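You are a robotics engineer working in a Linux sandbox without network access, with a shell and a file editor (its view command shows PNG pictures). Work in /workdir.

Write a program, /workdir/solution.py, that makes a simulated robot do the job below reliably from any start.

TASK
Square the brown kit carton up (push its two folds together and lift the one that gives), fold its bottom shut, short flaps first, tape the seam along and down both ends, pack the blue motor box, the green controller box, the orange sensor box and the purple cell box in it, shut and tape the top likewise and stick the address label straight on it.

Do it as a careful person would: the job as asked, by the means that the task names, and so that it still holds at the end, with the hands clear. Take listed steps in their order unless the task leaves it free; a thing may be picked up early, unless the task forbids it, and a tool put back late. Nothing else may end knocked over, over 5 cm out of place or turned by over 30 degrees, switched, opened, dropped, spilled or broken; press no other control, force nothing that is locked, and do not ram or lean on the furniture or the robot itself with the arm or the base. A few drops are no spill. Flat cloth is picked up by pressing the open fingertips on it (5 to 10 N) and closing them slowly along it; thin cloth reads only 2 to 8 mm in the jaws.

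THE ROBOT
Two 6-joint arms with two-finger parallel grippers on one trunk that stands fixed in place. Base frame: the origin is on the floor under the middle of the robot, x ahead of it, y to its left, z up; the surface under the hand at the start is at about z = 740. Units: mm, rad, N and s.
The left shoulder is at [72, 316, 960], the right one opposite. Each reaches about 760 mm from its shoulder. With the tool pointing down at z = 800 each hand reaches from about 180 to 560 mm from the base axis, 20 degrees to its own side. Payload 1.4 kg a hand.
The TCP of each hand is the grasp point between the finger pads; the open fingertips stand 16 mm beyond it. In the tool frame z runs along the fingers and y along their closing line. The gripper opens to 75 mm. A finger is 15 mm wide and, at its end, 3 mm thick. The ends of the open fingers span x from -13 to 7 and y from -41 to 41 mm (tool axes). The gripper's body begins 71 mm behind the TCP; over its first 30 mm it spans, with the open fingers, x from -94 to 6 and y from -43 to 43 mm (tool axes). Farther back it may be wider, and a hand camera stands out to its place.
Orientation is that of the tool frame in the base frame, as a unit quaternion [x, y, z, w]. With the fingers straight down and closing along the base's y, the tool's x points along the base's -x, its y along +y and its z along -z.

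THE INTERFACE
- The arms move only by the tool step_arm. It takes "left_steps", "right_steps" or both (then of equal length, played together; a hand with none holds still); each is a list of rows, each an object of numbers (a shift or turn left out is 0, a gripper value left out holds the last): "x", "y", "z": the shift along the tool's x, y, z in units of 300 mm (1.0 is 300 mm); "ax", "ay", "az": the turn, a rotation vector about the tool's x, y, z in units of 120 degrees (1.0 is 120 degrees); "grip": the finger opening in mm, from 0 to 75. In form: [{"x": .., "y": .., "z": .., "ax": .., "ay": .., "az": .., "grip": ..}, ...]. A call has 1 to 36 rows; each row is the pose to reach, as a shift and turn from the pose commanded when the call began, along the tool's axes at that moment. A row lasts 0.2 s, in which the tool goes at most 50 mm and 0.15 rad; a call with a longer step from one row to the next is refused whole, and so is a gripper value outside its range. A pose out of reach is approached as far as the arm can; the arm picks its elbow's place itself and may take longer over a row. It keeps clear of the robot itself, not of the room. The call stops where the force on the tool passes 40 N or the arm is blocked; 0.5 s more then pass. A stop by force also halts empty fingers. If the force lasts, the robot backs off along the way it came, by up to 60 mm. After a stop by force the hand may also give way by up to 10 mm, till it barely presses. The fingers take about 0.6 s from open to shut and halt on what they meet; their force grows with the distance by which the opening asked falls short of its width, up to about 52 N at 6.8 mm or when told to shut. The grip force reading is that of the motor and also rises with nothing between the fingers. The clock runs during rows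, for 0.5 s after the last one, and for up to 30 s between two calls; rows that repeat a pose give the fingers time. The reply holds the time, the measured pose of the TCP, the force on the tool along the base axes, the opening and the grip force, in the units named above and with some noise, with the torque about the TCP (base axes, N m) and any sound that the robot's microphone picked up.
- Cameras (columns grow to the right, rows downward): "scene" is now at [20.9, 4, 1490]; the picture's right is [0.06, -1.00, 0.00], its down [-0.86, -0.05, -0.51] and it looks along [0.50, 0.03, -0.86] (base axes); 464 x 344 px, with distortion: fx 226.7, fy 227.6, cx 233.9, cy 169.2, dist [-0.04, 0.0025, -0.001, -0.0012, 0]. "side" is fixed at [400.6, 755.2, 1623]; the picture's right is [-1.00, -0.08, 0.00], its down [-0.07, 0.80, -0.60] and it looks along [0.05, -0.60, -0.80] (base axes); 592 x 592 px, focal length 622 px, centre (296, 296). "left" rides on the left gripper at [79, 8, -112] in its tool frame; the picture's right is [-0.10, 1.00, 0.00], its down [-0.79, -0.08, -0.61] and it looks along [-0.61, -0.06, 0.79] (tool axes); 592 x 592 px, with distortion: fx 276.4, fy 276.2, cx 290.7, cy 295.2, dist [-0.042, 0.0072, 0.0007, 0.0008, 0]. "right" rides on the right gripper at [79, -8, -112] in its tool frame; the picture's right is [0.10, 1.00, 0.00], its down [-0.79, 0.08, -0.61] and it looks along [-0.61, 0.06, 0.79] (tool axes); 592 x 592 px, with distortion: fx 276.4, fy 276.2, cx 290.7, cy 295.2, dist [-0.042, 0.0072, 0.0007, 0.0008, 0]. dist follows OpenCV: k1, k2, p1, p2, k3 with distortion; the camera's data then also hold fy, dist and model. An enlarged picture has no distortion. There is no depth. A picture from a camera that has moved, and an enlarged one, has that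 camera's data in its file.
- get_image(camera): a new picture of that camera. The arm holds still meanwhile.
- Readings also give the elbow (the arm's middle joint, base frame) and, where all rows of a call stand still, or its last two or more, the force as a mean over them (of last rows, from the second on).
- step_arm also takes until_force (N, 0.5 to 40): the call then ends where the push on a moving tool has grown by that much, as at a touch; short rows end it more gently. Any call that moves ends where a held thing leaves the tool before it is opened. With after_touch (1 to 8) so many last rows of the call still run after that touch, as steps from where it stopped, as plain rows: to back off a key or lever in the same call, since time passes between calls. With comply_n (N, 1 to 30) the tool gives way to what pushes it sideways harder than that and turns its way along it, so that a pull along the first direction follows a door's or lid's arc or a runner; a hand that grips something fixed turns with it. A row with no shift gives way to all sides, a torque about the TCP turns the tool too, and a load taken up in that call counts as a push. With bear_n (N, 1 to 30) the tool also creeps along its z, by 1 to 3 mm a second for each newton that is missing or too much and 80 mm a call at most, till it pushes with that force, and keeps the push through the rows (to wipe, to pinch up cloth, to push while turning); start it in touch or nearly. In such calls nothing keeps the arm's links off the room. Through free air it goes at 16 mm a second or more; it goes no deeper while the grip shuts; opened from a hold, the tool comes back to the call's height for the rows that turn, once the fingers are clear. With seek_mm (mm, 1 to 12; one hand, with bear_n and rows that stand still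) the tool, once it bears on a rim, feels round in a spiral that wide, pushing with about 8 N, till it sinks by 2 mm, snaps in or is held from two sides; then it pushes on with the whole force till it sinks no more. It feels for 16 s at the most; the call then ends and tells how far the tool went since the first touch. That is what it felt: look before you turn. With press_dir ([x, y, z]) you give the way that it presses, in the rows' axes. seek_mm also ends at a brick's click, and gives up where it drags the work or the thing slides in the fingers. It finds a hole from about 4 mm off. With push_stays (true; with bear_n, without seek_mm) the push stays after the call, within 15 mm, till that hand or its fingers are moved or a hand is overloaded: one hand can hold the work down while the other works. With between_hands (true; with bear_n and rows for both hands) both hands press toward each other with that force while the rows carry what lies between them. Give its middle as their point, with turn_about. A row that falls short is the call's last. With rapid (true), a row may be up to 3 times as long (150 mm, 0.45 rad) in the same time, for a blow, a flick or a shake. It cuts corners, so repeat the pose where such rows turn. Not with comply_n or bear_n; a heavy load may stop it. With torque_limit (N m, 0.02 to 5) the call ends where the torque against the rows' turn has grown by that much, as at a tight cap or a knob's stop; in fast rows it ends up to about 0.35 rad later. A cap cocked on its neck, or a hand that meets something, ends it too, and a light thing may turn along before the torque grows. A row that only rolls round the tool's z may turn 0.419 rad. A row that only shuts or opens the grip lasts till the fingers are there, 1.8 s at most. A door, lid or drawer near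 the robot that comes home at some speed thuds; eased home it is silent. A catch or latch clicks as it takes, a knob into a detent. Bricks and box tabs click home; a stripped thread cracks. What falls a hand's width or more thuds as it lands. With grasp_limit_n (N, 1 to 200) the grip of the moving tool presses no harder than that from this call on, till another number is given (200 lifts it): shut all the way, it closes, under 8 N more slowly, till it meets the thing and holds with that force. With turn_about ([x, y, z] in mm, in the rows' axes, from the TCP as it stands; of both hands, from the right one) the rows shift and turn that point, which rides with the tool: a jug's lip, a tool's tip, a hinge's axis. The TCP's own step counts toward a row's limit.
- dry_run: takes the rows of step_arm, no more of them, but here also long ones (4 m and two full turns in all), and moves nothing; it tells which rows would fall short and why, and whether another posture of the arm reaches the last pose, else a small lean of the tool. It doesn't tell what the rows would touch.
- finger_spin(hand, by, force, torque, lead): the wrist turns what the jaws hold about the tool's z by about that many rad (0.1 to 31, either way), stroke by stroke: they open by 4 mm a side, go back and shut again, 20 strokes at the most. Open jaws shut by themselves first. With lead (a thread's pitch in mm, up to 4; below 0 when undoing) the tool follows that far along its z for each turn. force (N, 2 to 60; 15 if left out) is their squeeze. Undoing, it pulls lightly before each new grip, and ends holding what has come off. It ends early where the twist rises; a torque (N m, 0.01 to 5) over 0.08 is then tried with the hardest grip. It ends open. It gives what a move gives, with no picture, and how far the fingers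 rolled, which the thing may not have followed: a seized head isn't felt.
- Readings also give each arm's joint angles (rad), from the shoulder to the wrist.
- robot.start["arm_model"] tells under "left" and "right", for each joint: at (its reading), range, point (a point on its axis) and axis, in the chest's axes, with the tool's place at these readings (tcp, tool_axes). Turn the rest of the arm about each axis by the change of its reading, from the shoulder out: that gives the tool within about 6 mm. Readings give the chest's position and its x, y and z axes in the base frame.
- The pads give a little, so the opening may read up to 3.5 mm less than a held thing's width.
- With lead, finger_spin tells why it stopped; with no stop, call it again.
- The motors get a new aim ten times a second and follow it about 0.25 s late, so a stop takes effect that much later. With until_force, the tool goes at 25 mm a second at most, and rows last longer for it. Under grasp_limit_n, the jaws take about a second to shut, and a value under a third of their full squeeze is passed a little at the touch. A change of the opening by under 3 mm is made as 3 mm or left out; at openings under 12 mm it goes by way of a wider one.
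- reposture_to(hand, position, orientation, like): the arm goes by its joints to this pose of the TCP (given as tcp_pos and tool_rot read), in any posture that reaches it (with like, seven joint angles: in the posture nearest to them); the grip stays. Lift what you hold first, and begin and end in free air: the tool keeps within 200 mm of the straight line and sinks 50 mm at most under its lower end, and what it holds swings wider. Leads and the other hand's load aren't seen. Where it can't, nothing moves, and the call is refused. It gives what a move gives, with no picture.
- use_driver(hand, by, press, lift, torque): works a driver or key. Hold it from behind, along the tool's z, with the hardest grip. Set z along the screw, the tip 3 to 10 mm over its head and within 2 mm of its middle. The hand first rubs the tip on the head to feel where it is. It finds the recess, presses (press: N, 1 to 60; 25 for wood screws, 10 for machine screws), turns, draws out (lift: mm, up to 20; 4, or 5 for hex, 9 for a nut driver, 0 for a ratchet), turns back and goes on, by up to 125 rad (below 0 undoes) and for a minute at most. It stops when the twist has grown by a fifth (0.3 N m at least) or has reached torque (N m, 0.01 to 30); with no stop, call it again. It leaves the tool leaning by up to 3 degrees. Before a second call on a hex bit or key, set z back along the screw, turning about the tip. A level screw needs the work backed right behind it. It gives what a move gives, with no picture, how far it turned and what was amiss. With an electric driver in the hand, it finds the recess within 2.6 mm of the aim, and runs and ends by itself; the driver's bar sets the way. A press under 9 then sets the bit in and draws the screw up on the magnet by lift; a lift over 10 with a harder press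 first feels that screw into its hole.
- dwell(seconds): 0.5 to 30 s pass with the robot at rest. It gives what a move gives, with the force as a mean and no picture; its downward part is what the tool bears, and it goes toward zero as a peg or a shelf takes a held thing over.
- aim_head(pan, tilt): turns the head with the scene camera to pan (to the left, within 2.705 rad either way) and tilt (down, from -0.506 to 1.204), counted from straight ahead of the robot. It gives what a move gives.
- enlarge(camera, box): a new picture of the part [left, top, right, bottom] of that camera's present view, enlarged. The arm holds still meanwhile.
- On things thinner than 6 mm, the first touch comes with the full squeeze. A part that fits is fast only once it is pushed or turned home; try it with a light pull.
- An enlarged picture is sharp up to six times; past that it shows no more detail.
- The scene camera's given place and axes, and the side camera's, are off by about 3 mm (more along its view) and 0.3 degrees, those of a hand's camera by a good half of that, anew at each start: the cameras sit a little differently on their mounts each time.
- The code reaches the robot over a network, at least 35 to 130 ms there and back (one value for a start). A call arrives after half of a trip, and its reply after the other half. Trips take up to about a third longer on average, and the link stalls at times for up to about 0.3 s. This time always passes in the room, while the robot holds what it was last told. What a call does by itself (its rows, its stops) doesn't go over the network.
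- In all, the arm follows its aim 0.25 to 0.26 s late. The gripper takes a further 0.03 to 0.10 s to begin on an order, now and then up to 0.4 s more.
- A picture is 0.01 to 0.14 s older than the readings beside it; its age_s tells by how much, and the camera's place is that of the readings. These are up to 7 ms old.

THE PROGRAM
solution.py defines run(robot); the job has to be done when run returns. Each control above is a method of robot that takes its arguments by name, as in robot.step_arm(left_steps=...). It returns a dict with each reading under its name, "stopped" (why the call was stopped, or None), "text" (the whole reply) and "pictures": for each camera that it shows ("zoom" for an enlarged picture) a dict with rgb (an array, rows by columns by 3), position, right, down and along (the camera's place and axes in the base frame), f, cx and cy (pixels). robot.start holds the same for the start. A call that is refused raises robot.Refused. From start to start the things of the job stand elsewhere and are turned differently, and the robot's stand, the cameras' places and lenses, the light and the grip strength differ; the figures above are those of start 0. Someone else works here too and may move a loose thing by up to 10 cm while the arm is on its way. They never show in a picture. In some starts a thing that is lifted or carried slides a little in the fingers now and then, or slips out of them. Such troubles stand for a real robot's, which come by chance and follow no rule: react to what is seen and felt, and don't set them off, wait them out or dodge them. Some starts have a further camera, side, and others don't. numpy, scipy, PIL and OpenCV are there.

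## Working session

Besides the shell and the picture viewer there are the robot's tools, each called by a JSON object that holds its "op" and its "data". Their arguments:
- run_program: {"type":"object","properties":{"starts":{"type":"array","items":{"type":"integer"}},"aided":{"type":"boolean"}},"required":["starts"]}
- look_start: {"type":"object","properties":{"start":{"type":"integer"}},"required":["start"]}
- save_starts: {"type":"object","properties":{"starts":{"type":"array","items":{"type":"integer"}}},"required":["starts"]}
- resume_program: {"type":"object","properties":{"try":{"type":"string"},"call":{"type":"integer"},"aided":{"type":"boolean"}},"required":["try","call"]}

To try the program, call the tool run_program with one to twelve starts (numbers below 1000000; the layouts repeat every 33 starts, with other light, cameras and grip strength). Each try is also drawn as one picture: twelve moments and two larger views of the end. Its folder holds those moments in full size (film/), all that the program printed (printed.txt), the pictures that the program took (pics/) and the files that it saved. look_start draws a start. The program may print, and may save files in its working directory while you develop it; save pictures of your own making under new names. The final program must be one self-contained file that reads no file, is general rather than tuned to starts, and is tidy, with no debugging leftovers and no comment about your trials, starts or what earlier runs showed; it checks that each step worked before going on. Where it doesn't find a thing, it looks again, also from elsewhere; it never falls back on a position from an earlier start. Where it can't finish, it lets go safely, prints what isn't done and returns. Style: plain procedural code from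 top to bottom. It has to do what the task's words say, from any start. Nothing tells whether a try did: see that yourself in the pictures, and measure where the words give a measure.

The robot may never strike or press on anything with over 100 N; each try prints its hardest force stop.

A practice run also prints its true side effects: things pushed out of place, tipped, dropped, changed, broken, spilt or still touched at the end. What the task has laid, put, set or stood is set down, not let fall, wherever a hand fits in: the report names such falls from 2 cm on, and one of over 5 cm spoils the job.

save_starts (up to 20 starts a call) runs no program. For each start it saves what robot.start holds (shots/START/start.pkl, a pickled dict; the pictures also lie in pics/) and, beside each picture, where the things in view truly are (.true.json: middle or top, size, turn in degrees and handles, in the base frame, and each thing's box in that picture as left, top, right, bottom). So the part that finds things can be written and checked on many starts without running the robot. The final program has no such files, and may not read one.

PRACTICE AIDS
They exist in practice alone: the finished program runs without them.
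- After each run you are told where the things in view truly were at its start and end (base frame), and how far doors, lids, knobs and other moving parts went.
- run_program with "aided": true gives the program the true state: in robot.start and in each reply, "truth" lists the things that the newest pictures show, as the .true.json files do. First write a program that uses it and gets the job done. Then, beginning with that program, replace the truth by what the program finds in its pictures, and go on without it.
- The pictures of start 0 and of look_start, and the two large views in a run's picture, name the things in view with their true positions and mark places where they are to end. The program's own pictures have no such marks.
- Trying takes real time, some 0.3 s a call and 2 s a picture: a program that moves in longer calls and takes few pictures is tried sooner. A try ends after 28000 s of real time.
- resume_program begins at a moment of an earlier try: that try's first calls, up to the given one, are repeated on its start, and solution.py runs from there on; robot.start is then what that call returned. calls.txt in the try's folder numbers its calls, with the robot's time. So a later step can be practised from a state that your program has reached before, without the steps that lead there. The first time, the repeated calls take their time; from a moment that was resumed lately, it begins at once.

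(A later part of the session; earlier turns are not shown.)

```bash
cd /workdir && for s in 198 199 204 207 209 215 216 218 220 225 226 230; do echo "=== $s"; cat runs/090_start$s/out.txt | tail -3 | cut -c1-250; done; cat src/main.py src/dev.py exp/common.py
```

```text
=== 198
    raise Trouble("the tape gun was held up")
<run_path>.Trouble: the tape gun was held up

=== 199
    raise Trouble("the tape gun was held up")
<run_path>.Trouble: the tape gun was held up

=== 204
    raise Trouble(f"I can't find the {name}" + " box" * (name in BOXES))
<run_path>.Trouble: I can't find the label

=== 207
    raise Trouble("I can't slide the carton to where I can work on it")
<run_path>.Trouble: I can't slide the carton to where I can work on it

=== 209
    raise Trouble("I can't find the flat carton")
<run_path>.Trouble: I can't find the flat carton

=== 215
    raise Trouble("I can't turn the carton over")
<run_path>.Trouble: I can't turn the carton over

=== 216
    raise Trouble("the carton is out of the hands' reach")
<run_path>.Trouble: the carton is out of the hands' reach

=== 218
[460] label seen [ 0.2 -0.5 -1.1] 0.9039453501519983
== mark step8 call 460 t 729.4
The carton is packed, taped and labelled.
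=== 220
    raise Trouble("the carton is out of the hands' reach")
<run_path>.Trouble: the carton is out of the hands' reach

=== 225
    raise Trouble("the tape gun was held up")
<run_path>.Trouble: the tape gun was held up

=== 226
    raise Trouble("I can't turn the carton over")
<run_path>.Trouble: I can't turn the carton over

=== 230
    raise Trouble("the tape gun was held up")
<run_path>.Trouble: the tape gun was held up



# ---------------------------------------------------------------- the job

def get_ready():
    survey(calibrate()); mark('surveyed')
    bring_gun(gun_rest)
    find_carton()


def put_gun_back():
    find("label", round_about(S["places"]["label"], 250))
    bring_gun(gun_home)


def let_go():
    """Sets down what a hand holds where it took it, and takes the hands out of the way."""
    for hand in ("right", "left"):
        try:
            back_off([hand])
            if hand in S["held"]:
                T = S["taken at"][hand]
                travel({hand: shifted(T, 60 * Z)})
                move({hand: T}, speed=70)
                del S["held"][hand], S["load"][hand]
                move({}, grips={hand: 75})
                move({hand: shifted(T, 60 * Z)})
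            travel({hand: PARK[hand]})
        except (Trouble, S["robot"].Refused) as trouble:
            print(f"The {hand} hand stays where it is: {trouble}.")


STEPS = (("find the things and make room", get_ready),
         ("square the carton up", square_up),
         ("stand it bottom up", lambda: tip_over("bottom up")),
         ("fold and tape its bottom", lambda: shut(BOTTOM)),
         ("stand it upright", lambda: tip_over("upright")),
         ("pack the four boxes", pack),
         ("fold and tape its top", lambda: shut(TOP)),
         ("put the tape gun back", put_gun_back),
         ("stick the label on", stick_label))


def work(first=0):
    for k, (_, step) in list(enumerate(STEPS))[first:]:
        try:
            step(); mark(f'step{k}')
        except (Trouble, S["robot"].Refused) as trouble:
            print(f"I have to stop: {trouble}. Not done: {'; '.join(words for words, _ in STEPS[k:])}."); trace()
            return let_go()
    print("The carton is packed, taped and labelled.")


# ---------------------------------------------------------------- development only
import pickle, os, json, copy, time
np.set_printoptions(precision=1, suppress=True, linewidth=170)
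_call = call
_print = print


def print(*a, **k):
    with open("out.txt", "a") as f:
        _print(*a, **k, file=f)


DEV = {"n": 0, "t0": time.time()}


def call(name, **args):
    r = _call(name, **args)
    DEV["n"] += 1
    DEV["truth"] = r.get("truth", DEV.get("truth"))
    with open("log.txt", "a") as f:
        a = {k: (len(v) if k.endswith("steps") else v) for k, v in args.items()}
        keep = [l for l in r["text"].split("\n") if not l.startswith(("chest", "head", "left_elbow", "right_elbow"))]
        f.write(f"#{DEV['n']} {name} {a} real {time.time()-DEV['t0']:.1f} stopped={r.get('stopped')} | " + " | ".join(keep) + "\n")
    return r


_move = move


def move(*a, **k):
    out = _move(*a, **k)
    with open("rec.jsonl", "a") as f:
        r = S["reply"]
        f.write(json.dumps({"n": DEV["n"], "t": r["t"], "stop": out, "truth": r.get("truth"), **{h: {"aim": S["aim"][h].tolist(), "T": where(h).tolist(), "F": r[h + "_wrist_force"], "M": r[h + "_torque"], "w": width(h)} for h in HANDS}}) + "\n")
    return out


def mark(name):
    """Saves the program's state so that a try can be resumed here."""
    print(f"== mark {name} call {DEV['n']} t {S['reply']['t']}")
    st = {k: v for k, v in S.items() if k not in ("robot", "reply")}
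    st["lens"] = {c: dict({k: v for k, v in p.items() if k not in ("brown", "light")}, rgb=np.zeros(p["rgb"].shape, np.uint8)) for c, p in st.get("lens", {}).items()}
    pickle.dump((DEV["n"], st), open(f"mark_{name}.pkl", "wb"))


def restore(robot, blob):
    import base64, zlib
    n, st = pickle.loads(zlib.decompress(base64.b64decode(blob)))
    S.update(st)
    S.setdefault("places", {}); S.setdefault("load", {}); S.setdefault("held", {}); S.setdefault("things", {"table": [(pose([600, 0, TABLE - 50]), vec(450, 900, 50))]})
    S["things"]["stand"] = STAND; S.setdefault("heard", ""); S.setdefault("taken at", {}); S.setdefault("stopped", set())
    S["robot"] = robot
    S["reply"] = robot.start
    DEV["n"] = n


def show(tag="", hands=HANDS):
    for h in hands:
        T, A = where(h), S["aim"][h]
        print(f"[{DEV['n']}] {tag} {h[0]} tip {at(T,TIP)} off {at(T,TIP)-at(A,TIP)} roff {np.degrees(rotvec(T[:3,:3]@A[:3,:3].T))} F {force(h)} w {width(h)} m {motor_joints(h,A)[1]:.2f}", (S["reply"]["stopped"] or "")[:70])


def snap(name, camera="side", centre=None, span=None):
    """Debug picture: the whole view, or an enlargement round a point (span in mm)."""
    from PIL import Image
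    if centre is None:
        r = call("get_image", camera=camera)
        p = r["pictures"][camera]
    else:
        c = S.setdefault("devcams", {}).get(camera)
        if c is None or camera in HANDS:
            c = call("get_image", camera=camera)["pictures"][camera]
            c = S["devcams"][camera] = dict({k: v for k, v in c.items() if k != "rgb"}, shape=c["rgb"].shape)
        d = np.asarray(centre, float) - c["position"]
        z = d @ c["along"]
        u, v, half = c["cx"] + c["f"] * (d @ c["right"]) / z, c["cy"] + c["f"] * (d @ c["down"]) / z, c["f"] * span / z / 2
        H, W = c["shape"][:2]
        hv = half * H / W
        r = call("enlarge", camera=camera, box=[int(max(0, u - half)), int(max(0, v - hv)), int(min(W, u + half)), int(min(H, v + hv))])
        p = r["pictures"]["zoom"]
    Image.fromarray(np.asarray(p["rgb"], np.uint8)).save(f"s{DEV['n']:04d}_{name}.png")
    return p


def truth(name=None):
    T = {t["name"].replace("brown kit ", ""): t for t in DEV.get("truth") or []}
    return T if name is None else T.get(name)


def tell(tag=""):
    T = truth()
    out = []
    for n, t in T.items():
        if "now" in t:
            if abs(t["now"]) > 0.95: out.append(f"{''.join(w[0] for w in n.split()[1:])}={t['now']:.1f}")
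    c = T.get("carton")
    print(f"[{DEV['n']}] {tag} carton", c and (c["centre"], c["yaw"], c["tilt"]), " ".join(sorted(out)))


def note(name, thing):
    pickle.dump((thing, {k: v for k, v in S.items() if k != "robot"}, DEV.get("truth")), open(f"n{DEV['n']:04d}_{name}.pkl", "wb"))


def start_no():
    return int(os.getcwd().split("start")[-1].split("_")[0])


def true_carton():
    """(stance, numbers, flaps) from the truth of the panels in view."""
    from scipy.optimize import least_squares
    T = truth(); obs = {}; flaps = dict(S.get("flaps", {})); ang = None
    for n, t in T.items():
        w = n.split()
        if n == "carton": obs["front"] = t["centre"]
        elif w[0] == "carton" and w[-1] == "wall": obs[w[1]] = t["centre"]; ang = t["now"] if w[1] != "back" else 180 - t["now"]
        elif w[0] == "carton" and w[-1] == "flap":
            k = (w[1], -1 if w[2] == "bottom" else 1); obs[k] = t["centre"]; flaps[k] = t["now"]
    if len(obs) < 3: return None
    c = np.mean(list(obs.values()), 0); best = None
    for st in STANCES:
        for yaw in (-90, 90):
            def f(x):
                B = tube(st, x, flaps)
                return np.concatenate([B[k][0][:3, 3] - v for k, v in obs.items()] + [[0 if ang is None else 3 * (x[3] - ang)]])
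            r = least_squares(f, [c[0], c[1], yaw, ang or 90], max_nfev=12)
            if best is None or r.cost < best[0]: best = (r.cost, st, r.x, yaw)
    return best[1], best[2], flaps, math.sqrt(2 * best[0] / len(obs))


def report(stance, x, share):
    t = true_carton() if DEV.get("truth") else None
    print(f"[{DEV['n']}] SEEN {stance} {x} share {share:.2f}", f"TRUE {t[0]} {t[1]} rms {t[3]:.1f} err {x - t[1]}" if t else "")


def report_thing(name, T):
    t = next((t for n, t in truth().items() if n.startswith({"gun": "red tape", "label": "address"}.get(name, name))), None)
    x = table_numbers(T @ pose([-141.5, 50.5, 0]) if name == "gun" else T)
    print(f"[{DEV['n']}] SEEN {name} {x}", t and (t["centre"], t["yaw"], t["tilt"]))


def film(name, centre=(430, 0, 860), span=560):
    if DEV.get("film"):
        snap(name, "side" if "side" in DEV.setdefault("cams", list(S["robot"].start["pictures"]) + ["side"] * (start_no() == 45)) else "scene", vec(*centre), span); tell(name)


def trace():
    import traceback
    print(traceback.format_exc()[-900:])
def tipsnap(name,h,half=50,cy=262):
    from PIL import Image
    r=call('enlarge',camera=h,box=[290-half,cy-half,290+half,cy+half])
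    Image.fromarray(np.asarray(r['pictures']['zoom']['rgb'],np.uint8)).save(f"s{DEV['n']:04d}_{name}{h[0]}.png")
def look_from(hand,eye,target,tiltdeg=25):
    best=None
    for roll in range(0,360,10):
        R=tool_axes(target-eye,rot(Z,roll)@X+0.3*Z*math.sin(math.radians(roll)))@rot(Y,tiltdeg); T=pose(eye-R@vec(79,0,-112),R)
        m=min(motor_joints(hand,T)[1],0.4); low=at(T,[[0,41,16],[0,-41,16],[-94,0,-90]])[:,2].min()
        sc=m+min(low-830,0)*0.01
        if best is None or sc>best[0]: best=(sc,T)
    return best
def savepic(name,p):
    from PIL import Image
    Image.fromarray(np.asarray(p['rgb'],np.uint8)).save(f"s{DEV['n']:04d}_{name}.png"); pickle.dump(p,open(f"p{DEV['n']:04d}_{name}.pkl",'wb'))
OFF=vec(4.5,4.5,0)
def gun_truth():
    g=truth('red tape gun'); return pose(vec(*g['centre'])+OFF,rot(Z,g['yaw']))@pose([141.5,-50.5,0])
def grasp(b,x=-200,flip=False):
    b=math.radians(b); return pose([x,33.5,-4],tool_axes(vec(math.sin(b),0,-math.cos(b)),X if flip else -X))
def gun_at(p,s,psi):
    a=math.radians(psi); x=-(math.cos(a)*Z+math.sin(a)*s); z=np.cross(Z,s); return pose(p,np.column_stack([x,np.cross(z,x),z]))
def gunlines():
    def box(c,h):
        pts=CORNERS*h+c; return [pts[[i,j]] for i in range(8) for j in range(i) if np.abs(CORNERS[i]-CORNERS[j]).sum()==2]
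    def cyl(c,r,h):
        a=np.linspace(0,2*np.pi,40); return [np.column_stack([c[0]+r*np.cos(a),c[1]+r*np.sin(a),np.full(40,z)]) for z in (-h,h)]
    return box(vec(-234.5,33.5,0),vec(64.5,10,16.5))+cyl((0,0),12,25)+cyl((-107,58.5),54.5,25)+[np.array([[-12,26,-25],[-12,26,25.]])]
def overlay(name,p,lines):
    im=cv2.resize(np.ascontiguousarray(p['rgb'],np.uint8),None,fx=1.5,fy=1.5,interpolation=cv2.INTER_CUBIC)
    for l in lines: cv2.polylines(im,[np.int32((project(p,p['C'],l)*1.5+0.25)*8)],False,(0,255,0),1,cv2.LINE_AA,3)
    cv2.imwrite(f"s{DEV['n']:04d}_{name}.png",im[...,::-1]); pickle.dump(p,open(f"p{DEV['n']:04d}_{name}.pkl",'wb'))
def gunpic(name,G,cam='scene',pts=None):
    p=picture(cam,at(G,CORNERS*(175,85,30)+(-143,50,0)) if pts is None else pts); overlay(name,p,[at(G,l) for l in gunlines()]); return p
def grip(h,g,hold=0,**o): return move({},grips={h:g},hold=hold,**o)
def gun_now(): return where('right')@inv(S['g2'])
def gun_aim(G,F=0*Z): return pressing('right',G@S['g2'],F,inv(S['g2'])[:3,3])
def gshow(tag,o,s):
    G=gun_now(); A=S['aim']['right']@inv(S['g2']); B=np.column_stack([s,np.cross(Z,s),Z])
    psi=lambda G: math.degrees(math.atan2(-G[:3,0]@s,-G[2,0]))
    t=truth('red tape gun')
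    print(f"[{DEV['n']}] {tag} roller {(G[:3,3]-o)@B} psi {psi(G):.1f} roll {math.degrees(math.asin(G[2,2])):.1f} aim-at {(A[:3,3]-G[:3,3])@B} F {force('right')@B} w {width('right')}",S['reply']['stopped'] or '',[l for l in S['reply']['text'].split('\n') if 'sound' in l or 'hear' in l])
def views(name,c,span=260,cams=('side','scene')):
    for cam in cams: snap(name+cam[:2],cam,c,span)
```

```bash
cd /workdir && cat src/see.py src/carton.py
```

```text
# ---------------------------------------------------------------- cameras

def camera_pose(pic):
    R = np.column_stack([pic["right"], pic["down"], pic["along"]])
    return pose(pic["position"], Rotation.from_matrix(R).as_matrix())


def picture(camera, points=None):
    """A new picture with its camera's true pose under "C"; with points, an enlargement round them."""
    if points is None:
        pic = dict(call("get_image", camera=camera)["pictures"][camera])
    else:
        whole = S["lens"][camera]
        C = where(camera) @ S["mount"][camera] if camera in HANDS else whole["C"]
        px = project(whole, C, points)
        h, w = whole["rgb"].shape[:2]
        middle, half = (px.min(0) + px.max(0)) / 2, min(0.5, max(1 / 12, (np.ptp(px, axis=0) / (w, h)).max() / 2)) * vec(w, h)
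        middle = np.clip(middle, half, (w, h) - half)
        box = [int(round(v)) for v in (*(middle - half), *(middle + half))]
        pic = dict(call("enlarge", camera=camera, box=box)["pictures"]["zoom"])
    if camera in HANDS:
        pic["q"] = under_load(camera, joints_for(camera, camera_pose(pic) @ inv(S["given mount"][camera]))[0])
        pic["C"] = true_pose(camera, pic["q"]) @ S["mount"][camera]
    else:
        pic["C"] = camera_pose(pic) @ S["mount"][camera]
        pic["hidden"] = behind_arms(pic)
    if points is None:
        S["lens"][camera] = pic
    return pic


def behind_arms(pic):
    """The pixels of a picture that the arms, and what they hold, may cover."""
    mask = np.zeros(pic["rgb"].shape[:2], np.uint8)
    balls = np.vstack([arm_balls(h, where(h), width(h)) for h in HANDS])
    depth = (balls[:, :3] - pic["C"][:3, 3]) @ pic["C"][:3, 2]
    for p, r in zip(project(pic, pic["C"], balls[:, :3]), pic["f"] * (balls[:, 3] + 16) / np.maximum(depth, 100)):
        cv2.circle(mask, (int(p[0]), int(p[1])), int(r), 1, -1)
    return mask > 0


def project(pic, C, points):
    """Pixels of base-frame points in a picture taken from camera pose C."""
    p = (np.asarray(points, float) - C[:3, 3]) @ C[:3, :3]
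    depth = np.maximum(p[..., 2], 1.0)
    a, b = np.clip(p[..., 0] / depth, -2, 2), np.clip(p[..., 1] / depth, -2, 2)
    k1, k2, p1, p2, k3 = pic.get("dist", np.zeros(5))
    r = a * a + b * b
    a, b = a * k + 2 * p1 * a * b + p2 * (r + 2 * a * a), b * k + p1 * (r + 2 * b * b) + 2 * p2 * a * b
    return np.stack([pic["cx"] - 0.5 + pic["f"] * a, pic["cy"] - 0.5 + pic.get("fy", pic["f"]) * b], -1)


def rays(pic, C, pixels):
    K = np.array([[pic["f"], 0, pic["cx"] - 0.5], [0, pic.get("fy", pic["f"]), pic["cy"] - 0.5], [0, 0, 1]])
    p = cv2.undistortPoints(np.asarray(pixels, float).reshape(-1, 1, 2), K, np.asarray(pic.get("dist", np.zeros(5)), float))[:, 0]
    return np.column_stack([p, np.ones(len(p))]) @ C[:3, :3].T


def on_plane(pic, C, pixels, height):
    d = rays(pic, C, pixels)
    return C[:3, 3] + d * ((height - C[2, 3]) / np.minimum(d[:, 2], -1e-3))[:, None]


def plan_view(pic, image, height, area, step=2.0):
    """An image of a picture laid out on a level plane: rows go along x, columns along y."""
    x, y = np.meshgrid(np.arange(area[0], area[1], step), np.arange(area[2], area[3], step), indexing="ij")
    px = project(pic, pic["C"], np.stack([x, y, np.full_like(x, height)], -1)).astype(np.float32)
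    return cv2.remap(np.asarray(image, np.float32), px[..., 0], px[..., 1], cv2.INTER_LINEAR)


def find_shape(pic, likeness, height, shape, size, yaws, area, step=2.0, rim=8.0):
    """The best place and turn for a level shape that is alike inside and unlike round it, and its score.
    shape(x, y) tells how far outside a point lies; size is how far the shape reaches from its origin."""
    view = plan_view(pic, likeness, height, area, step)
    n = int((size + 2 * rim) / step)
    x, y = np.meshgrid(np.arange(-n, n + 1) * step, np.arange(-n, n + 1) * step, indexing="ij")
    best = None, -1.0
    for yaw in yaws:
        c, s = math.cos(math.radians(yaw)), math.sin(math.radians(yaw))
        out = shape(c * x + s * y, c * y - s * x)
        inside, ring = np.clip(0.5 - out / step, 0, 1), np.clip(0.5 - (out - rim) / step, 0, 1)
        ring = ring - inside
        score = cv2.filter2D(view, -1, inside / inside.sum() - 0.5 * ring / ring.sum(), borderType=cv2.BORDER_CONSTANT)
        i, j = np.unravel_index(score.argmax(), score.shape)
        if score[i, j] > best[1]:
            best = pose([area[0] + i * step, area[2] + j * step, height], rot(Z, yaw)), float(score[i, j])
    return best


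def oblong(half):
    return lambda x, y: np.maximum(np.abs(x) - half[0], np.abs(y) - half[1])


# ---------------------------------------------------------------- fitting models to pictures

CORNERS = np.array([[a, b, c] for a in (-1, 1) for b in (-1, 1) for c in (-1, 1)], float)


def brownness(pic):
    if "brown" not in pic:
        rgb = cv2.GaussianBlur(np.asarray(pic["rgb"], np.float32), (0, 0), 0.7)
        pic["light"] = rgb.sum(2)
        pic["brown"] = (rgb[..., 1] - rgb[..., 2]) / (pic["light"] + 40)
    return pic["brown"]


def sample(image, pixels):
    p = np.asarray(pixels, np.float32)
    return cv2.remap(image, p[..., 0], p[..., 1], cv2.INTER_LINEAR, borderMode=cv2.BORDER_REPLICATE)


def outline(pic, C, blocks, spacing=6.0):
    """Points on the outline of some blocks (pose, half size): block, place in it, pixel, outward normal."""
    h, w = pic["rgb"].shape[:2]
    mask = np.zeros((2 * h, 2 * w), np.uint8)
    which, local, ahead, middle = [], [], [], []
    for k, (T, half) in enumerate(blocks):
        corners = CORNERS * half
        if ((at(T, corners) - C[:3, 3]) @ C[:3, 2]).min() < 30:
            continue
        px = project(pic, C, at(T, corners))
        hull = cv2.convexHull(px.astype(np.float32), returnPoints=False)[:, 0]
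        rim = []
        for a, b in zip(hull, np.roll(hull, -1)):
            n = int(min(200, np.linalg.norm(px[a] - px[b]) / spacing))
            rim.append(corners[a] + np.linspace(0, 1, 6)[:, None] * (corners[b] - corners[a]))
            if n:
                p = corners[a] + ((np.arange(n) + 0.5) / n)[:, None] * (corners[b] - corners[a])
                which += [k] * n
                local.append(p)
                ahead.append(at(T, p + unit(corners[b] - corners[a])))
                middle += [px.mean(0)] * n
        cv2.fillPoly(mask, [np.int32((project(pic, C, at(T, np.vstack(rim))) * 2 + 0.5) * 8)], 1, shift=3)
    if not which:
        return np.zeros(0, int), np.zeros((0, 3)), np.zeros((0, 2)), np.zeros((0, 2))
    which, local = np.array(which), np.vstack(local)
    px = project(pic, C, place(blocks, which, local))
    along = project(pic, C, np.vstack(ahead)) - px
    normal = along[:, ::-1] * (1, -1) / (np.linalg.norm(along, axis=1, keepdims=True) + 1e-9)
    normal *= np.sign(((px - np.array(middle)) * normal).sum(1, keepdims=True))
    keep = (px > 3).all(1) & (px < (w - 4, h - 4)).all(1)
    for d in (1.2, 4, 8):
        probe = np.clip(np.int32((px + d * normal) * 2 + 1), 0, (2 * w - 1, 2 * h - 1))
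        keep &= mask[probe[:, 1], probe[:, 0]] == 0
        if "hidden" in pic:
            keep &= ~pic["hidden"][probe[:, 1] // 2, probe[:, 0] // 2]
    return which[keep], local[keep], px[keep], normal[keep]


def place(blocks, which, local):
    T = np.array([b[0] for b in blocks])[which]
    return np.einsum("nij,nj->ni", T[:, :3, :3], local) + T[:, :3, 3]


def brown_edges(pic, px, normal, reach):
    """How far along each normal the brown card ends, and whether that edge was seen."""
    steps = np.arange(-reach - 5, reach + 5.01, 0.5)
    line = px[:, None] + steps[None, :, None] * normal[:, None]
    brown, light = sample(brownness(pic), line), sample(pic["light"], line)
    drop = brown[:, 7:-13] - brown[:, 13:-7]
    drop = np.where((light[:, 20:] > 0.5 * light[:, :-20]) & (brown[:, :-20] - brown[:, 20:] > 0.04), drop, 0)
    s = steps[10:-10]
    best = (drop * np.exp(-0.5 * (s / reach) ** 2)).argmax(1)
    near = np.abs(s[None] - s[best][:, None]) <= 1.5
    weight = np.where(near, np.maximum(drop - 0.6 * drop[np.arange(len(px)), best][:, None], 0), 0) + 1e-9 * near
    return (weight * s).sum(1) / weight.sum(1), drop[np.arange(len(px)), best] > 0.025


def fit(pics, build, x, sigma, reaches, guess=None, near=1.5):
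    """Fits numbers x, each good to about sigma, so that the blocks that build(x) gives with the camera poses
    lie on the edges in the pictures. Gives x, and for each picture how many outline points agree of how many."""
    start, x, sigma = np.array(x, float), np.array(x if guess is None else guess, float), np.array(sigma, float)
    for reach in reaches:
        cameras, blocks = build(x)
        found = []
        for pic, C in zip(pics, cameras):
            which, local, px, normal = outline(pic, C, blocks)
            shift, seen = brown_edges(pic, px, normal, reach) if len(px) else (np.zeros(0), np.zeros(0, bool))
            found.append((which[seen], local[seen], (px + shift[:, None] * normal)[seen], normal[seen], len(px)))

        def misses(x):
            cameras, blocks = build(x)
            return np.concatenate([((project(pic, C, place(blocks, f[0], f[1])) - f[2]) * f[3]).sum(1)
                                   for pic, C, f in zip(pics, cameras, found)])

        r = misses(x)
        J = np.column_stack([(misses(x + d) - r) / 0.01 for d in np.diag(sigma) * 0.01])
        step = np.zeros(len(x))
        for scale in (reach / 2, reach / 3, reach / 4, reach / 5):
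            weight = 0.3 / max(1.0, reach / 6) ** 2 / (1 + ((r + J @ step) / max(scale, 0.6)) ** 2)
            step = -np.linalg.solve(J.T @ (J * weight[:, None]) + np.eye(len(x)), J.T @ (weight * r) + (x - start) / sigma)
        x = x + step * sigma
    parts = np.split(np.abs(misses(x)), np.cumsum([len(f[0]) for f in found])[:-1])
    return x, [(int((p < near).sum()), f[4]) for p, f in zip(parts, found)]


# ---------------------------------------------------------------- the carton

CARD, LONG, SHORT, HIGH_WALL = 3.5, 220.0, 150.0, 101.0
WALLS = ("front", "right", "back", "left")


def panels(T, angle, flaps=None):
    """The carton's twelve panels. T lies under the middle of its front wall, x along it, z into the carton;
    angle is that between the walls; flaps holds the angle by which each (wall, end) is folded in."""
    hinge = T @ pose([-LONG / 2, 0, CARD])
    blocks = {}
    for wall, length, turn in zip(WALLS, (LONG, SHORT) * 2, (angle, 180 - angle) * 2):
        middle = hinge @ pose([length / 2, 0, -CARD / 2])
        blocks[wall] = middle, vec(length / 2, HIGH_WALL / 2, CARD / 2)
        inset, reach = (0.0, 77.0) if length == LONG else (CARD, 69.0)
        for end in (-1, 1):
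            crease = middle @ pose([0, end * (HIGH_WALL / 2 - inset), 0], rot(X, end * (flaps or {}).get((wall, end), 0.0)))
            blocks[wall, end] = crease @ pose([0, end * (inset + reach / 2), 0]), vec(length / 2 - 3, reach / 2, CARD / 2)
        hinge = hinge @ pose([length, 0, 0], rot(Y, -turn))
    return blocks


# ---------------------------------------------------------------- finding the squared carton

STANCES = {"lying": rot(X, 0), "bottom up": rot(X, -90), "bottom away": rot(X, 180), "upright": rot(X, 90), "on end": rot(Y, -90) @ rot(X, -90)}
SHORT_FLAPS, LONG_FLAPS = ("left", "right"), ("front", "back")
BOTTOM, TOP = -1, 1
HALF = vec(LONG / 2 + CARD, SHORT / 2 + CARD)


def carton_pose(stance, x):
    """The pose of the carton's middle from its x, y, turn and the angle between its walls."""
    lying = CARD + SHORT / 2 * math.sin(math.radians(x[3]))
    height = {"bottom up": HIGH_WALL / 2 + 77, "upright": (HIGH_WALL + CARD) / 2, "on end": HALF[0]}.get(stance, lying)
    return pose([x[0], x[1], TABLE + height], rot(Z, x[2]) @ STANCES[stance])


def mouth(stance, x):
    """The middle of the carton's upper opening, the way along its seam (to the right or ahead) and the way across it."""
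    return carton_pose(stance, x)[:3, 3] + HIGH_WALL / 2 * Z, *heading(x[2])


def heading(yaw):
    u = rot(Z, yaw) @ X
    return u, np.cross(Z, u)


def tube(stance, x, flaps=None):
    a = math.radians(x[3])
    foot = pose([-SHORT / 2 * math.cos(a), 0, -CARD - SHORT / 2 * math.sin(a)])
    return panels(carton_pose(stance, x) @ foot, x[3], S["flaps"] if flaps is None else flaps)


def carton_is(stance, x):
    S["carton"] = stance, np.array(x, float)
    S["things"]["carton"] = list(tube(stance, x).values())


def carton_room(stance, x, flaps=None):
    """How near the carton would be to the other things, and to slipping off the table."""
    spots = np.array([[a, b, 0] for a in np.linspace(-1, 1, 5) for b in (-1, 1)])
    points = np.vstack([at(T, spots * half) for T, half in tube(stance, x, flaps).values()])
    free = distance(np.pad(points, ((0, 0), (0, 1))), blocks_but(("table", "carton")))
    return min(free, x[0] - S["edge"] - 45 - 45 * abs(math.sin(math.radians(x[2]))))


def silhouette(pic, blocks, scale):
    mask = np.zeros([n // scale for n in pic["rgb"].shape[:2]], np.uint8)
    for px in project(pic, pic["C"], np.array([at(T, CORNERS * half) for T, half in blocks]).reshape(-1, 8, 3)):
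        cv2.fillConvexPoly(mask, cv2.convexHull(np.int32(((px + 0.5) / scale - 0.5) * 8)), 1, shift=3)
    return mask > 0


def climb(score, x, steps, rounds=4):
    """Climbs to the best score near x with ever finer steps."""
    x, best = np.array(x, float), score(x)
    for size in 0.5 ** np.arange(rounds):
        for _ in range(12):
            before = best
            for d in np.diag(steps)[np.flatnonzero(steps)] * size:
                for trial in (x + d, x - d):
                    value = score(trial)
                    if value > best:
                        x, best = trial, value
                        break
            if best == before:
                break
    return x, best


def match_carton(pic, stance, flaps, x, widely):
    """The carton's numbers that fit a picture's brown best, and the share of its outline that is seen there."""
    h, w = pic["rgb"].shape[:2]
    brown = np.clip((brownness(pic) - 0.055) / 0.015, -1, 1) * ~pic["hidden"]
    brown = cv2.resize(brown, (w // 2, h // 2), interpolation=cv2.INTER_AREA)

    def blocks(x):
        return list(tube(stance, x, flaps).values())

    def score(x):
        return brown[silhouette(pic, blocks(x), 2)].sum() if 1 < x[3] < 136 else -1e9

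    starts = [np.array(x, float)]
    if widely:
        starts += [x + vec(a, b, c, 0) for a in (-70, 70) for b in (-70, 70) for c in (-40, 0, 40)]
    x = max((climb(score, s, (16, 16, 8, 0 if flaps else 12), 3) for s in starts), key=lambda c: c[1])[0]
    x, [(good, count)] = fit([pic], lambda x: ([pic["C"]], blocks(x)), x, (10, 10, 5, 1 if flaps else 8), (8, 5, 3, 3), near=2.3)
    return x, good / max(1, count)


def carton_picture(span):
    pic = picture("scene", vec(*S["carton"][1][:2], TABLE + 110) + CORNERS * (span - 40, span, 110))
    note("carton", (pic, *S["carton"], dict(S["flaps"])))
    return pic


def find_carton(stances=(), folds=()):
    """Looks for the carton with the hands out of the way; it may also have one of some other stances, or its flaps folded otherwise."""
    travel(PARK)
    stance, x = S["carton"]
    shapes = [(stance, S["flaps"])] + [(other, S["flaps"]) for other in stances] + [(stance, {**S["flaps"], **fold}) for fold in folds]
    for tilt, span in ((None, 230), (0.95, 400), (1.15, 400)):
        if tilt:
            call("aim_head", pan=0.0, tilt=tilt)
            picture("scene")
        pic = carton_picture(span)
        found = [(*match_carton(pic, *shapes[0], x, span > 230), *shapes[0])]
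        if found[0][1] < 0.75:
            found += [(*match_carton(pic, *shape, x, True), *shape) for shape in shapes]
        seen, share, standing, flaps = max(found, key=lambda f: f[1])
        report(standing, seen, share)
        if share > 0.6:
            S["flaps"] = flaps
            return carton_is(standing, seen)
    raise Trouble("I can't find the carton")


def folded(walls, end, angle):
    return {(wall, end): angle for wall in walls}


def carton_stayed(within=6.0):
    """Looks past the hands whether the carton is still where it was; if not, finds it anew."""
    stance, x = S["carton"]
    pic = carton_picture(230)
    seen, [(good, count)] = fit([pic], lambda x: ([pic["C"]], list(tube(stance, x).values())), x, (6, 6, 3, 0.5), (10, 6, 3, 3), near=2.3)
    print(f"[{DEV['n']}] stayed {seen-x} {good}/{count}")
    if good >= 0.6 * count and np.abs((seen - x) * (1, 1, 2, 0)).max() < within:
        return True
    find_carton()
    return False


def easiest(choices, ease, enough=10.0):
    """The first of some choices that is easy enough, or else the easiest."""
    best = -math.inf, None
    for choice in choices:
        best = max(best, (ease(choice), choice), key=lambda b: b[0])
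        if best[0] >= enough:
            break
    return best


def ease_of(keys, opening, but=("carton",), pressed=None):
    """How much room the hands' poses leave, in mm, to the other things and, also as commanded when pressing, to the ends of their reach."""
    reach = 120 * min(reach_margin(h, poses + (pressed or {}).get(h, [])) for h, poses in keys.items())
    if reach < 3:
        return reach - 50
    return min(reach, *(room(h, poses, opening, but) for h, poses in keys.items()))


def by_hand(steps):
    return {h: [step[h] for step in steps] for h in steps[0]}


def together(steps, **options):
    return move(by_hand(steps), **options)


def back_off(hands=HANDS):
    """Takes the hands off whatever they press on, back along the fingers and up."""
    now = {h: where(h) for h in hands}
    move(now, speed=120)
    for h, T in now.items():
        away = [shifted(T, d) for d in (45 * Z - 35 * T[:3, 2], 25 * Z - 25 * T[:3, 2], 30 * Z, -30 * T[:3, 2], 0 * Z)]
        now[h] = easiest(away, lambda T: reach_margin(h, [T]), 0.02)[1]
    move(now, speed=120)
```

```bash
cd /workdir && cat src/things.py src/square.py
```

```text
# ---------------------------------------------------------------- finding the other things

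BOXES = {"blue": (vec(37.5, 25, 14), 241, 18), "green": (vec(42.5, 27, 11), 146, 17),
         "orange": (vec(30, 22.5, 12), 33, 10), "purple": (vec(31, 20, 11), 293, 18)}
BOARD = TABLE + 8
LABEL, FEEDER = vec(57, 38, 0), (pose([26, 0, -37.5]), vec(59, 60, 37.5))
ROLL = vec(-107, 58.5, 0)


def colours(pic):
    """Hue in degrees, strength of colour and brightness of each pixel."""
    rgb = cv2.GaussianBlur(np.asarray(pic["rgb"], np.float32), (0, 0), 0.7)
    a, b = ((rgb[..., k] - rgb[..., k + 1]) / (rgb.sum(2) + 40) for k in (0, 1))
    return np.degrees(np.arctan2(b, a)), np.hypot(a, b), rgb.mean(2)


def hued(pic, hue, spread, least=0.06):
    """1 where a picture has a hue, -1 where it has another, 0 where it is grey."""
    hues, strength, _ = colours(pic)
    return np.clip((spread - np.abs((hues - hue + 180) % 360 - 180)) / 3, -1, 1) * np.clip((strength - least) / 0.04 + 0.5, 0, 1)


def disc(centre, radius, heights):
    return np.array([centre + vec(radius * math.cos(a), radius * math.sin(a), z) for a in np.arange(24) * math.pi / 12 for z in heights])


def match(pic, guesses, parts):
    """Shifts and turns level poses till the parts (corners, likeness), painted in order, cover what is most like them.
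    Gives the best pose, and the pixels under the last part."""
    likeness = np.array([like for _, like in parts])
    canvas = np.zeros(likeness.shape[1:], np.uint8)

    def score(T):
        canvas[:] = 0
        for k, (corners, _) in enumerate(parts):
            cv2.fillConvexPoly(canvas, cv2.convexHull(np.int32(project(pic, pic["C"], at(T, corners)) * 8)), k + 1, shift=3)
        x, y, w, h = cv2.boundingRect(canvas)
        return sum(like[y:y + h, x:x + w][canvas[y:y + h, x:x + w] == k + 1].sum() for k, like in enumerate(likeness))

    def best_near(T):
        x = climb(lambda x: score(T @ pose([x[0], x[1], 0], rot(Z, x[2]))), np.zeros(3), (4, 4, 6), 5)[0]
        return T @ pose([x[0], x[1], 0], rot(Z, x[2]))

    T = max(map(best_near, guesses), key=score)
    score(T)
    return T, canvas == len(parts)


def share_of(likeness, pixels):
    return likeness[pixels].sum() / max(1, pixels.sum())


def round_about(T, span):
    return T[0, 3] - span, T[0, 3] + span, T[1, 3] - span, T[1, 3] + span


def see_box(pic, area, name, hidden=(), floor=BOARD):
    """A box's pose (its middle, x along it) in an area of the table, or None."""
    half, hue, spread = BOXES[name]
    hues, strength, light = colours(pic)
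    like = hued(pic, hue, spread + np.interp(strength, (0.18, 0.24), (0, 10)), 0.05)
    like[silhouette(pic, [(T, size + 4) for T, size in hidden], 1)] = 0
    pale = np.clip((0.05 - strength) / 0.02, 0, 1) * np.clip(light / 120, 0, 1)
    T = find_shape(pic, np.maximum(like, 0) * (hues % 360 > 22) * np.clip(strength / 0.25, 0.3, 1), floor + half[2], oblong(half + 2), 55, range(0, 180, 15), area, 3.0)[0]
    wood = cv2.dilate(np.float32(like < -0.5), np.ones((41, 41)))
    T, inside = match(pic, [T @ pose(0 * Z, rot(Z, a)) for a in (0, 45, 90, 135)], [(CORNERS * half, like + 0.4 * pale * wood)])
    return T if share_of(like, inside) > 0.15 else None


def see_gun(pic, area):
    """The tape gun's pose, from its red core and handle, or None."""
    red = hued(pic, 1, 10, 0.1)

    def shape(x, y):
        return np.minimum(np.hypot(x, y) - 37, oblong((66, 13))(x + 127, y + 25))

    T, score = find_shape(pic, np.maximum(red, 0), TABLE + 50, shape, 200, range(-90, 150, 5), area, 4.0, 12.0)
    if score < 0.4:
        return None
    red -= 0.3 * (1 - np.abs(red)) * np.clip(colours(pic)[2] / 100, 0, 1)
    T, core = match(pic, [shifted(T, -21 * Z)], [(CORNERS * (64.5, 10, 15.5) + (-127.5, -25, 0), red), (disc(0 * Z, 36.5, [27.5]), red)])
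    return T @ pose(-ROLL) if share_of(red, core) > 0.4 else None


def see_label(pic, area):
    """The pose of the label on its feeder, with x toward the feeder's back, or None."""
    _, strength, light = colours(pic)
    view = plan_view(pic, light, TABLE + 75, area, 4.0)
    dark, bright = np.percentile(view[view > 0], (2, 99))
    white = np.clip((light - dark) / (bright - dark) * 4 - 2, -1, 1) * (strength < 0.12)

    def shape(x, y):
        return np.where(x < -30, 100, oblong(LABEL)(x, y))

    T, score = find_shape(pic, (white + 1) / 2, TABLE + 75, shape, 70, range(-60, 61, 5), area, 3.0, 18.0)
    T, paper = match(pic, [T], [(at(FEEDER[0], CORNERS * (FEEDER[1] - (4, 4, 0))), -white), (CORNERS * LABEL, white)])
    feeder = silhouette(pic, [(T @ FEEDER[0], FEEDER[1])], 1) & ~paper
    return T if score > 0.4 and share_of(white, paper) > 0.2 and share_of(white, feeder) < -0.3 else None


def gun_blocks(G):
    """The tape gun: roller, roll, handle and side plate. G lies in the roller, with -x toward the handle."""
    return [(G, vec(12, 12, 26), 12), (G @ pose(ROLL), vec(55, 55, 29), 55), (G @ pose([-228, 33.5, 0]), vec(71, 11, 17)),
            (G @ pose([-50, 18, 0], rot(Z, -20)), vec(50, 22, 29))]


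def it_is(name, T):
    """Notes where a thing lies, and gives that pose."""
    S["places"][name] = T
    S["things"][name] = gun_blocks(T) if name == "gun" else [(T, LABEL), (T @ FEEDER[0], FEEDER[1])] if name == "label" else [(T, BOXES[name][0])]
    return T


def see(name, pic, area):
    if name in BOXES:
        return see_box(pic, area, name, S["things"].get("carton", ()))
    return see_gun(pic, area) if name == "gun" else see_label(pic, area)


def find(name, area):
    """Looks for a thing in an area with the head's camera, then all over the table, then with the head turned."""
    hand = "left" if name in BOXES else "right"
    travel({hand: PARK[hand]})
    for pan, region in ((0.0, area), (0.0, (190, 720, -660, 660)), (0.35 * SIDE[hand], (190, 720, -660, 660))):
        if pan:
            call("aim_head", pan=pan, tilt=1.04)
            picture("scene")
        T = see(name, picture("scene", [[x, y, z] for x in region[:2] for y in region[2:] for z in (TABLE, TABLE + 75)]), region)
        if T is not None:
            middle = T @ pose(ROLL - (35, 0, 0)) if name == "gun" else T
            T = see(name, picture("scene", at(middle, CORNERS * (170 if name == "gun" else 90, 90, 40))), round_about(middle, 170))
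        if pan:
            call("aim_head", pan=0.0, tilt=1.04)
            picture("scene")
        if T is not None:
            report_thing(name, T)
            return it_is(name, T)
    raise Trouble(f"I can't find the {name}" + " box" * (name in BOXES))


def look_closely(hand, name):
    """Looks at a thing with the camera of the hand that hovers over it, or else with the head's; tells how far it is from where it was."""
    before = S["places"][name]
    middle = before @ pose(ROLL - (35, 0, 0)) if name == "gun" else before
    T = see(name, picture(hand), round_about(middle, 150))
    if T is None:
        T = find(name, round_about(middle, 200))
    report_thing(name, T)
    if name in BOXES and T[:3, 0] @ before[:3, 0] < 0:
        T = T @ pose(0 * Z, rot(Z, 180))
    return np.linalg.norm(at(it_is(name, T), 50 * np.eye(3)) - at(before, 50 * np.eye(3)), axis=1).max()


def find_table(pic):
    """Where the table's top begins, and where the white sheet leans at its back."""
    area = (195, 860, -450, 450)
    things = [(T, half + 18) for T, half, *_ in blocks_but(("table", "stand"))]
    free = plan_view(pic, ~silhouette(pic, things, 1), TABLE, area, 3.0) > 0.9
    view = cv2.blur(plan_view(pic, pic["rgb"] * ~pic["hidden"][..., None], TABLE, area, 3.0), (3, 3))
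    light = view.sum(2) + 1
    tint = view / light[..., None]
    bare = free & (tint[..., 0] < 0.36) & (light > 60)
    bare[:55] = bare[145:] = False
    tint, light = tint - np.median(tint[bare], 0), light / np.median(light[bare])

    def first(pixels, least, start):
        rows = np.convolve(pixels[start:].sum(1) > least, np.ones(8), "valid") == 8
        return area[0] + 3.0 * (start + (rows.argmax() if rows.any() else len(rows)))

    S["edge"] = first((np.abs(tint).max(2) < 0.025) & (light > 0.65), 30, 0)
    foot = first((free & (tint[..., 0] > 0.008) & (light > 0.95))[:, 70:], 14, int((S["edge"] + 320 - area[0]) / 3))
    S["things"]["easel"] = [(pose([foot, 0, TABLE], rot(Y, 33)) @ pose([20, 0, 150]), vec(20, 350, 160))]


def note_board():
    """The board that the boxes lie on, from their places."""
    places = np.array([S["places"][name] for name in BOXES])
    turn = np.angle(np.sum((places[:, 0, 0] + 1j * places[:, 1, 0]) ** 4), deg=True) / 4
    S["things"]["board"] = [(on_table([*places[:, :2, 3].mean(0), turn]), vec(110, 110, BOARD - TABLE))]


def survey(flat):
    """Finds all the things round the flat carton."""
    carton_is("lying", [*table_numbers(flat @ pose([SHORT / 2, 0, 0])), 2])
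    travel(PARK)
    find("gun", (250, 700, -560, -120))
    find("label", (300, 700, -640, -320))
    area = (200, 680, 100, 600)
    for name in ("purple", "green", "blue", "orange"):
        find(name, area)
        area = round_about(pose(np.mean([T[:3, 3] for name, T in S["places"].items() if name in BOXES], 0)), 200)
    note_board()
    find_table(picture("scene"))


# ---------------------------------------------------------------- sliding the carton with the fingertips

EDGE = vec(6, 0, 16)
OTHER = {"left": "right", "right": "left"}


def leaning(u, inward, ahead=0.0):
    """Fingers down, leaning along u and closing along it, with the camera toward the robot."""
    return rot(u, ahead) @ tool_axes(math.tan(math.radians(inward)) * u - Z, np.cross(u, Z))


def from_side(hand, u, lean, ahead):
    """Fingers pointing down, inward from the hand's own side and a little ahead, with the camera outward."""
    inward = SIDE[hand] * u
    return rot(u, ahead) @ tool_axes(math.sin(math.radians(lean)) * inward - math.cos(math.radians(lean)) * Z, -inward)


def foot_of(x):
    """The spot under the middle of the lying carton's lowest wall, and the way along that wall."""
    u = heading(x[2])[0]
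    return vec(x[0], x[1], TABLE) - SHORT / 2 * math.cos(math.radians(x[3])) * u, u


def tip_on_carton(hand, stance, x, ahead, lean, across):
    """A fingertip's pose on top of the flat carton, or else on a wall at the hand's own side, and the way that it presses."""
    o, u = foot_of(x)
    s, w = SIDE[hand], np.cross(Z, u)
    if stance == "lying" and x[3] < 45:
        return tip_pose(o + (10 + across) * w + (20 - 90 * s) * u + (10 - 2 * s) * Z, leaning(u, s * (10 + lean), ahead)), -Z
    if stance == "lying":
        return tip_pose(o - s * (HALF[0] + 2) * u + 16 * Z, leaning(u, s * (35 + lean / 2), ahead)), s * u
    spot = vec(x[0], x[1], TABLE + (95 if stance == "bottom up" else 80)) + s * (HALF[1] + 2) * w
    return tip_pose(spot, from_side(hand, heading(0.4 * x[2] - 90 + 12 * s)[0], 48 + lean / 2, ahead)), -s * w


def slide_with_tips(goal):
    """Slides and turns the carton on the table with a fingertip of each hand on it."""
    stance, x = S["carton"]

    def on(hand, how, t, gap=0.0, up=0.0, push=0.0, pull=0.0):
        (T, into), (after, _) = (tip_on_carton(hand, stance, x + k * (goal - x), *how) for k in (t, t + 0.1))
        way = after[:3, 3] - T[:3, 3]
        return pressing(hand, shifted(T, up * Z - gap * into), push * into + pull * way / (np.linalg.norm(way) + 1))

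    def ease(hand, how):
        keys = [on(hand, how, t, *off) for t in (0, 1) for off in ((15, 0), (22, 50))] + [on(hand, how, 0.5)]
        return ease_of({hand: keys}, 0, ("carton", "table"), {hand: [on(hand, how, t, 0, 0, 6, 3) for t in (0, 1)]})

    holds = [(ahead, lean, across) for lean in (0, 15, 28) for ahead in (0, 15, 30, -12) for across in (-40, 0, 32)]
    chosen = {h: easiest(holds, lambda how: ease(h, how), 8) for h in HANDS}
    print('tips',stance,x,goal,chosen)
    if min(score for score, _ in chosen.values()) < -20:
        raise Trouble("the carton is out of the hands' reach")

    def both(*step):
        return {h: on(h, chosen[h][1], *step) for h in HANDS}

    travel(both(0, 22, 50), grips={h: 0 for h in HANDS})
    if not carton_stayed(12):
        return
    pull = 3 if x[3] < 45 else 1.5 if ("front", TOP) in S["flaps"] else 0.5
    together([both(0, 15), both(0, -2), both(0, 0, 0, 6)] + [both(t, 0, 0, 6, pull) for t in (0.05, 0.25, 0.5, 0.75, 1)], speed=100); show('slid'); film('slid')
    now = {h: where(h) for h in HANDS}
    move({h: [T, shifted(T, both(1, 15)[h][:3, 3] - both(1)[h][:3, 3])] for h, T in now.items()}, speed=120)
    back_off()
    carton_is(stance, goal)
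    find_carton()


def slide_till(ease, places):
    """Slides the carton with the fingertips to the first of some places where a step is easy, if it isn't where it stands."""
    stance, x = S["carton"]
    carton_is(stance, x - vec(0, 0, 180 * round((x[2] - places[0][2]) / 180), 0))

    def easy(x):
        return min(carton_room(stance, x), ease(x))

    if easy(S["carton"][1]) > 8:
        return
    best, goal = easiest([vec(*place, x[3]) for place in places], easy, 16)
    print('slide till',x,goal,best)
    for _ in range(4):
        if easy(S["carton"][1]) > min(5, best - 6):
            return
        slide_with_tips(vec(*goal[:3], S["carton"][1][3]))
    if easy(S["carton"][1]) < -30:
        raise Trouble("I can't slide the carton to where I can work on it")


# ---------------------------------------------------------------- squaring the carton up

def fold_poses(x, hand, height=8.0):
    """For the hand that swings a short wall up: the other hand's pose as a stop at the foot, its own at an angle of the wall, and the way to its side."""
    o, u = foot_of(x)
    out, ahead = -SIDE[hand] * u, np.clip((x[0] - 445) / 2.5, 0, 25)

    def arc(angle, hinge=o + (LONG / 2 + 2) * out + height * Z):
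        swung = math.cos(math.radians(angle)) * out + math.sin(math.radians(angle)) * Z
        return tip_pose(hinge + SHORT * swung - min(5, angle / 2.4) * Z, leaning(u, 35 * SIDE[hand], ahead))

    return tip_pose(o - 118 * out, leaning(u, -35 * SIDE[hand], ahead)), arc, out


def swinging(x):
    """The hand that has to swing the walls toward the square, and the angle at which its wall stands."""
    return ("left", 180 - x[3]) if x[3] > 90 else ("right", x[3] * (x[3] > 8))


def squaring_ease(x):
    hand, start = swinging(x)
    stop, arc, out = fold_poses(x, hand)
    first = shifted(arc(start), 8 * out)
    keys = {OTHER[hand]: [shifted(stop, 90 * Z), stop, shifted(stop, 120 * Z - 100 * out)], hand: [shifted(first, 60 * Z), first, arc(98), arc(140)]}
    pressed = {OTHER[hand]: [pressing(OTHER[hand], stop, 16 * out - 23 * Z)],
               hand: [pressing(hand, arc(start), -np.interp(start, (5, 25), (32, 11)) * out), pressing(hand, arc(140), -2 * out - 12 * Z)]}
    return ease_of(keys, 0, ("carton", "table"), pressed)


def swing_walls(over, height):
    """Pushes the two folds together, lifts the one that gives and takes it over past the square, so that the carton stays up.
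    Tells whether the finger stayed on the fold."""
    x = S["carton"][1]
    hand, start = swinging(x)
    other = OTHER[hand]
    stop, arc, out = fold_poses(x, hand, 2 if start else height)
    first = shifted(arc(start), (14 if start else 6) * out)
    travel({other: shifted(stop, 90 * Z), hand: shifted(first, 60 * Z)}, grips={h: 0 for h in HANDS})
    if not carton_stayed(4):
        return False
    move({other: [shifted(stop, 15 * Z), shifted(stop, -5 * Z)], hand: [shifted(first, 15 * Z), first]}, speed=90)
    settle({hand: first}, 0.8)
    lag = (S["aim"][hand][:3, 3] - first[:3, 3]) * Z
    stop = tip_pose(at(where(other), TIP), stop[:3, :3])
    move({other: pressing(other, stop, -20 * Z), hand: pressing(hand, shifted(arc(start), lag - 8 * out), (-1 if start else -3) * out)}, speed=70)
    hinge = at(where(hand), TIP) - at(arc(start, 0 * Z), TIP)
    show('touch'); print('start',start,'hinge',(hinge-foot_of(x)[0])@out,hinge[2],'stop',(at(stop,TIP)-foot_of(x)[0])@out,at(stop,TIP)[2])

    def both(angle, push):
        T = arc(angle, hinge)
        return {other: pressing(other, stop, push / 2 * out - (12 + push / 3) * Z), hand: pressing(hand, T, push * unit(at(stop, TIP) - at(T, TIP)))}

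    for steps in (((0, 30), (4.5, 32)), ((8, 28), (13, 18), (25, 11)), ((45, 7), (70, 6), (92, 5))):
        steps = [step for step in steps if step[0] >= start]
        stopped = steps and together([both(*step) for step in steps], speed=90)
        show(f'arc{steps[-1:]}',[hand])
        if stopped or (steps and not start and steps[-1][1] > 10 and (at(where(hand), TIP) - at(S["aim"][hand], TIP)) @ out < steps[-1][1]):
            back_off()
            find_carton()
            return False
    hinge = at(where(hand), TIP) - at(arc(91, 0 * Z), TIP)
    move({other: pressing(other, stop, 3 * out - 10 * Z), hand: [pressing(hand, arc(98, hinge), -a * out - b * Z) for a, b in ((4.5, 4), (3, 14))]}, speed=70)
    stop = where(other)
    move({other: [stop, shifted(stop, 30 * Z - 20 * out), shifted(stop, 120 * Z - 100 * out)]}, speed=150)
    move({hand: [pressing(hand, arc(angle, hinge), -2 * out - 12 * Z) for angle in (110, 121, over)]}, speed=70); show('over',[hand]); film('over')
    call("dwell", seconds=6)
    move({hand: [arc(over, hinge)] + [shifted(arc(angle, hinge), 6 * Z) for angle in (120, 105, 90)]}, speed=80)
    back_off([hand])
    carton_is("lying", [*foot_of(x)[0][:2], x[2], 90])
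    find_carton()
    return True


def square_up():
    over = 133.0
    for height in (8, 8, 5, 8, 11, 5, 8, 11):
        x = S["carton"][1]
        middle = foot_of(x * (0, 0, 0, 1) + (0, 0, -90, 0))[0][1]
        places = [(a, b - middle, yaw) for a in (445, 425, 465, 405, 485) for b in range(-40, 121, 10) for yaw in (-90, -80, -100, -70)]
        slide_till(squaring_ease, sorted(places, key=lambda p: abs(p[0] - 445) + abs(p[1] + middle - 10) + 3 * abs(p[2] + 90)))
        hand = swinging(S["carton"][1])[0]
        whole = swing_walls(over, height)
        angle = S["carton"][1][3]
        if abs(angle - 90) < 4.5:
            return
        if whole and abs(angle - 90) < 25:
            over = np.clip(over + SIDE[hand] * (angle - 90), 122, 146)
    if abs(angle - 90) > 10:
        raise Trouble("the carton doesn't stay square")
```

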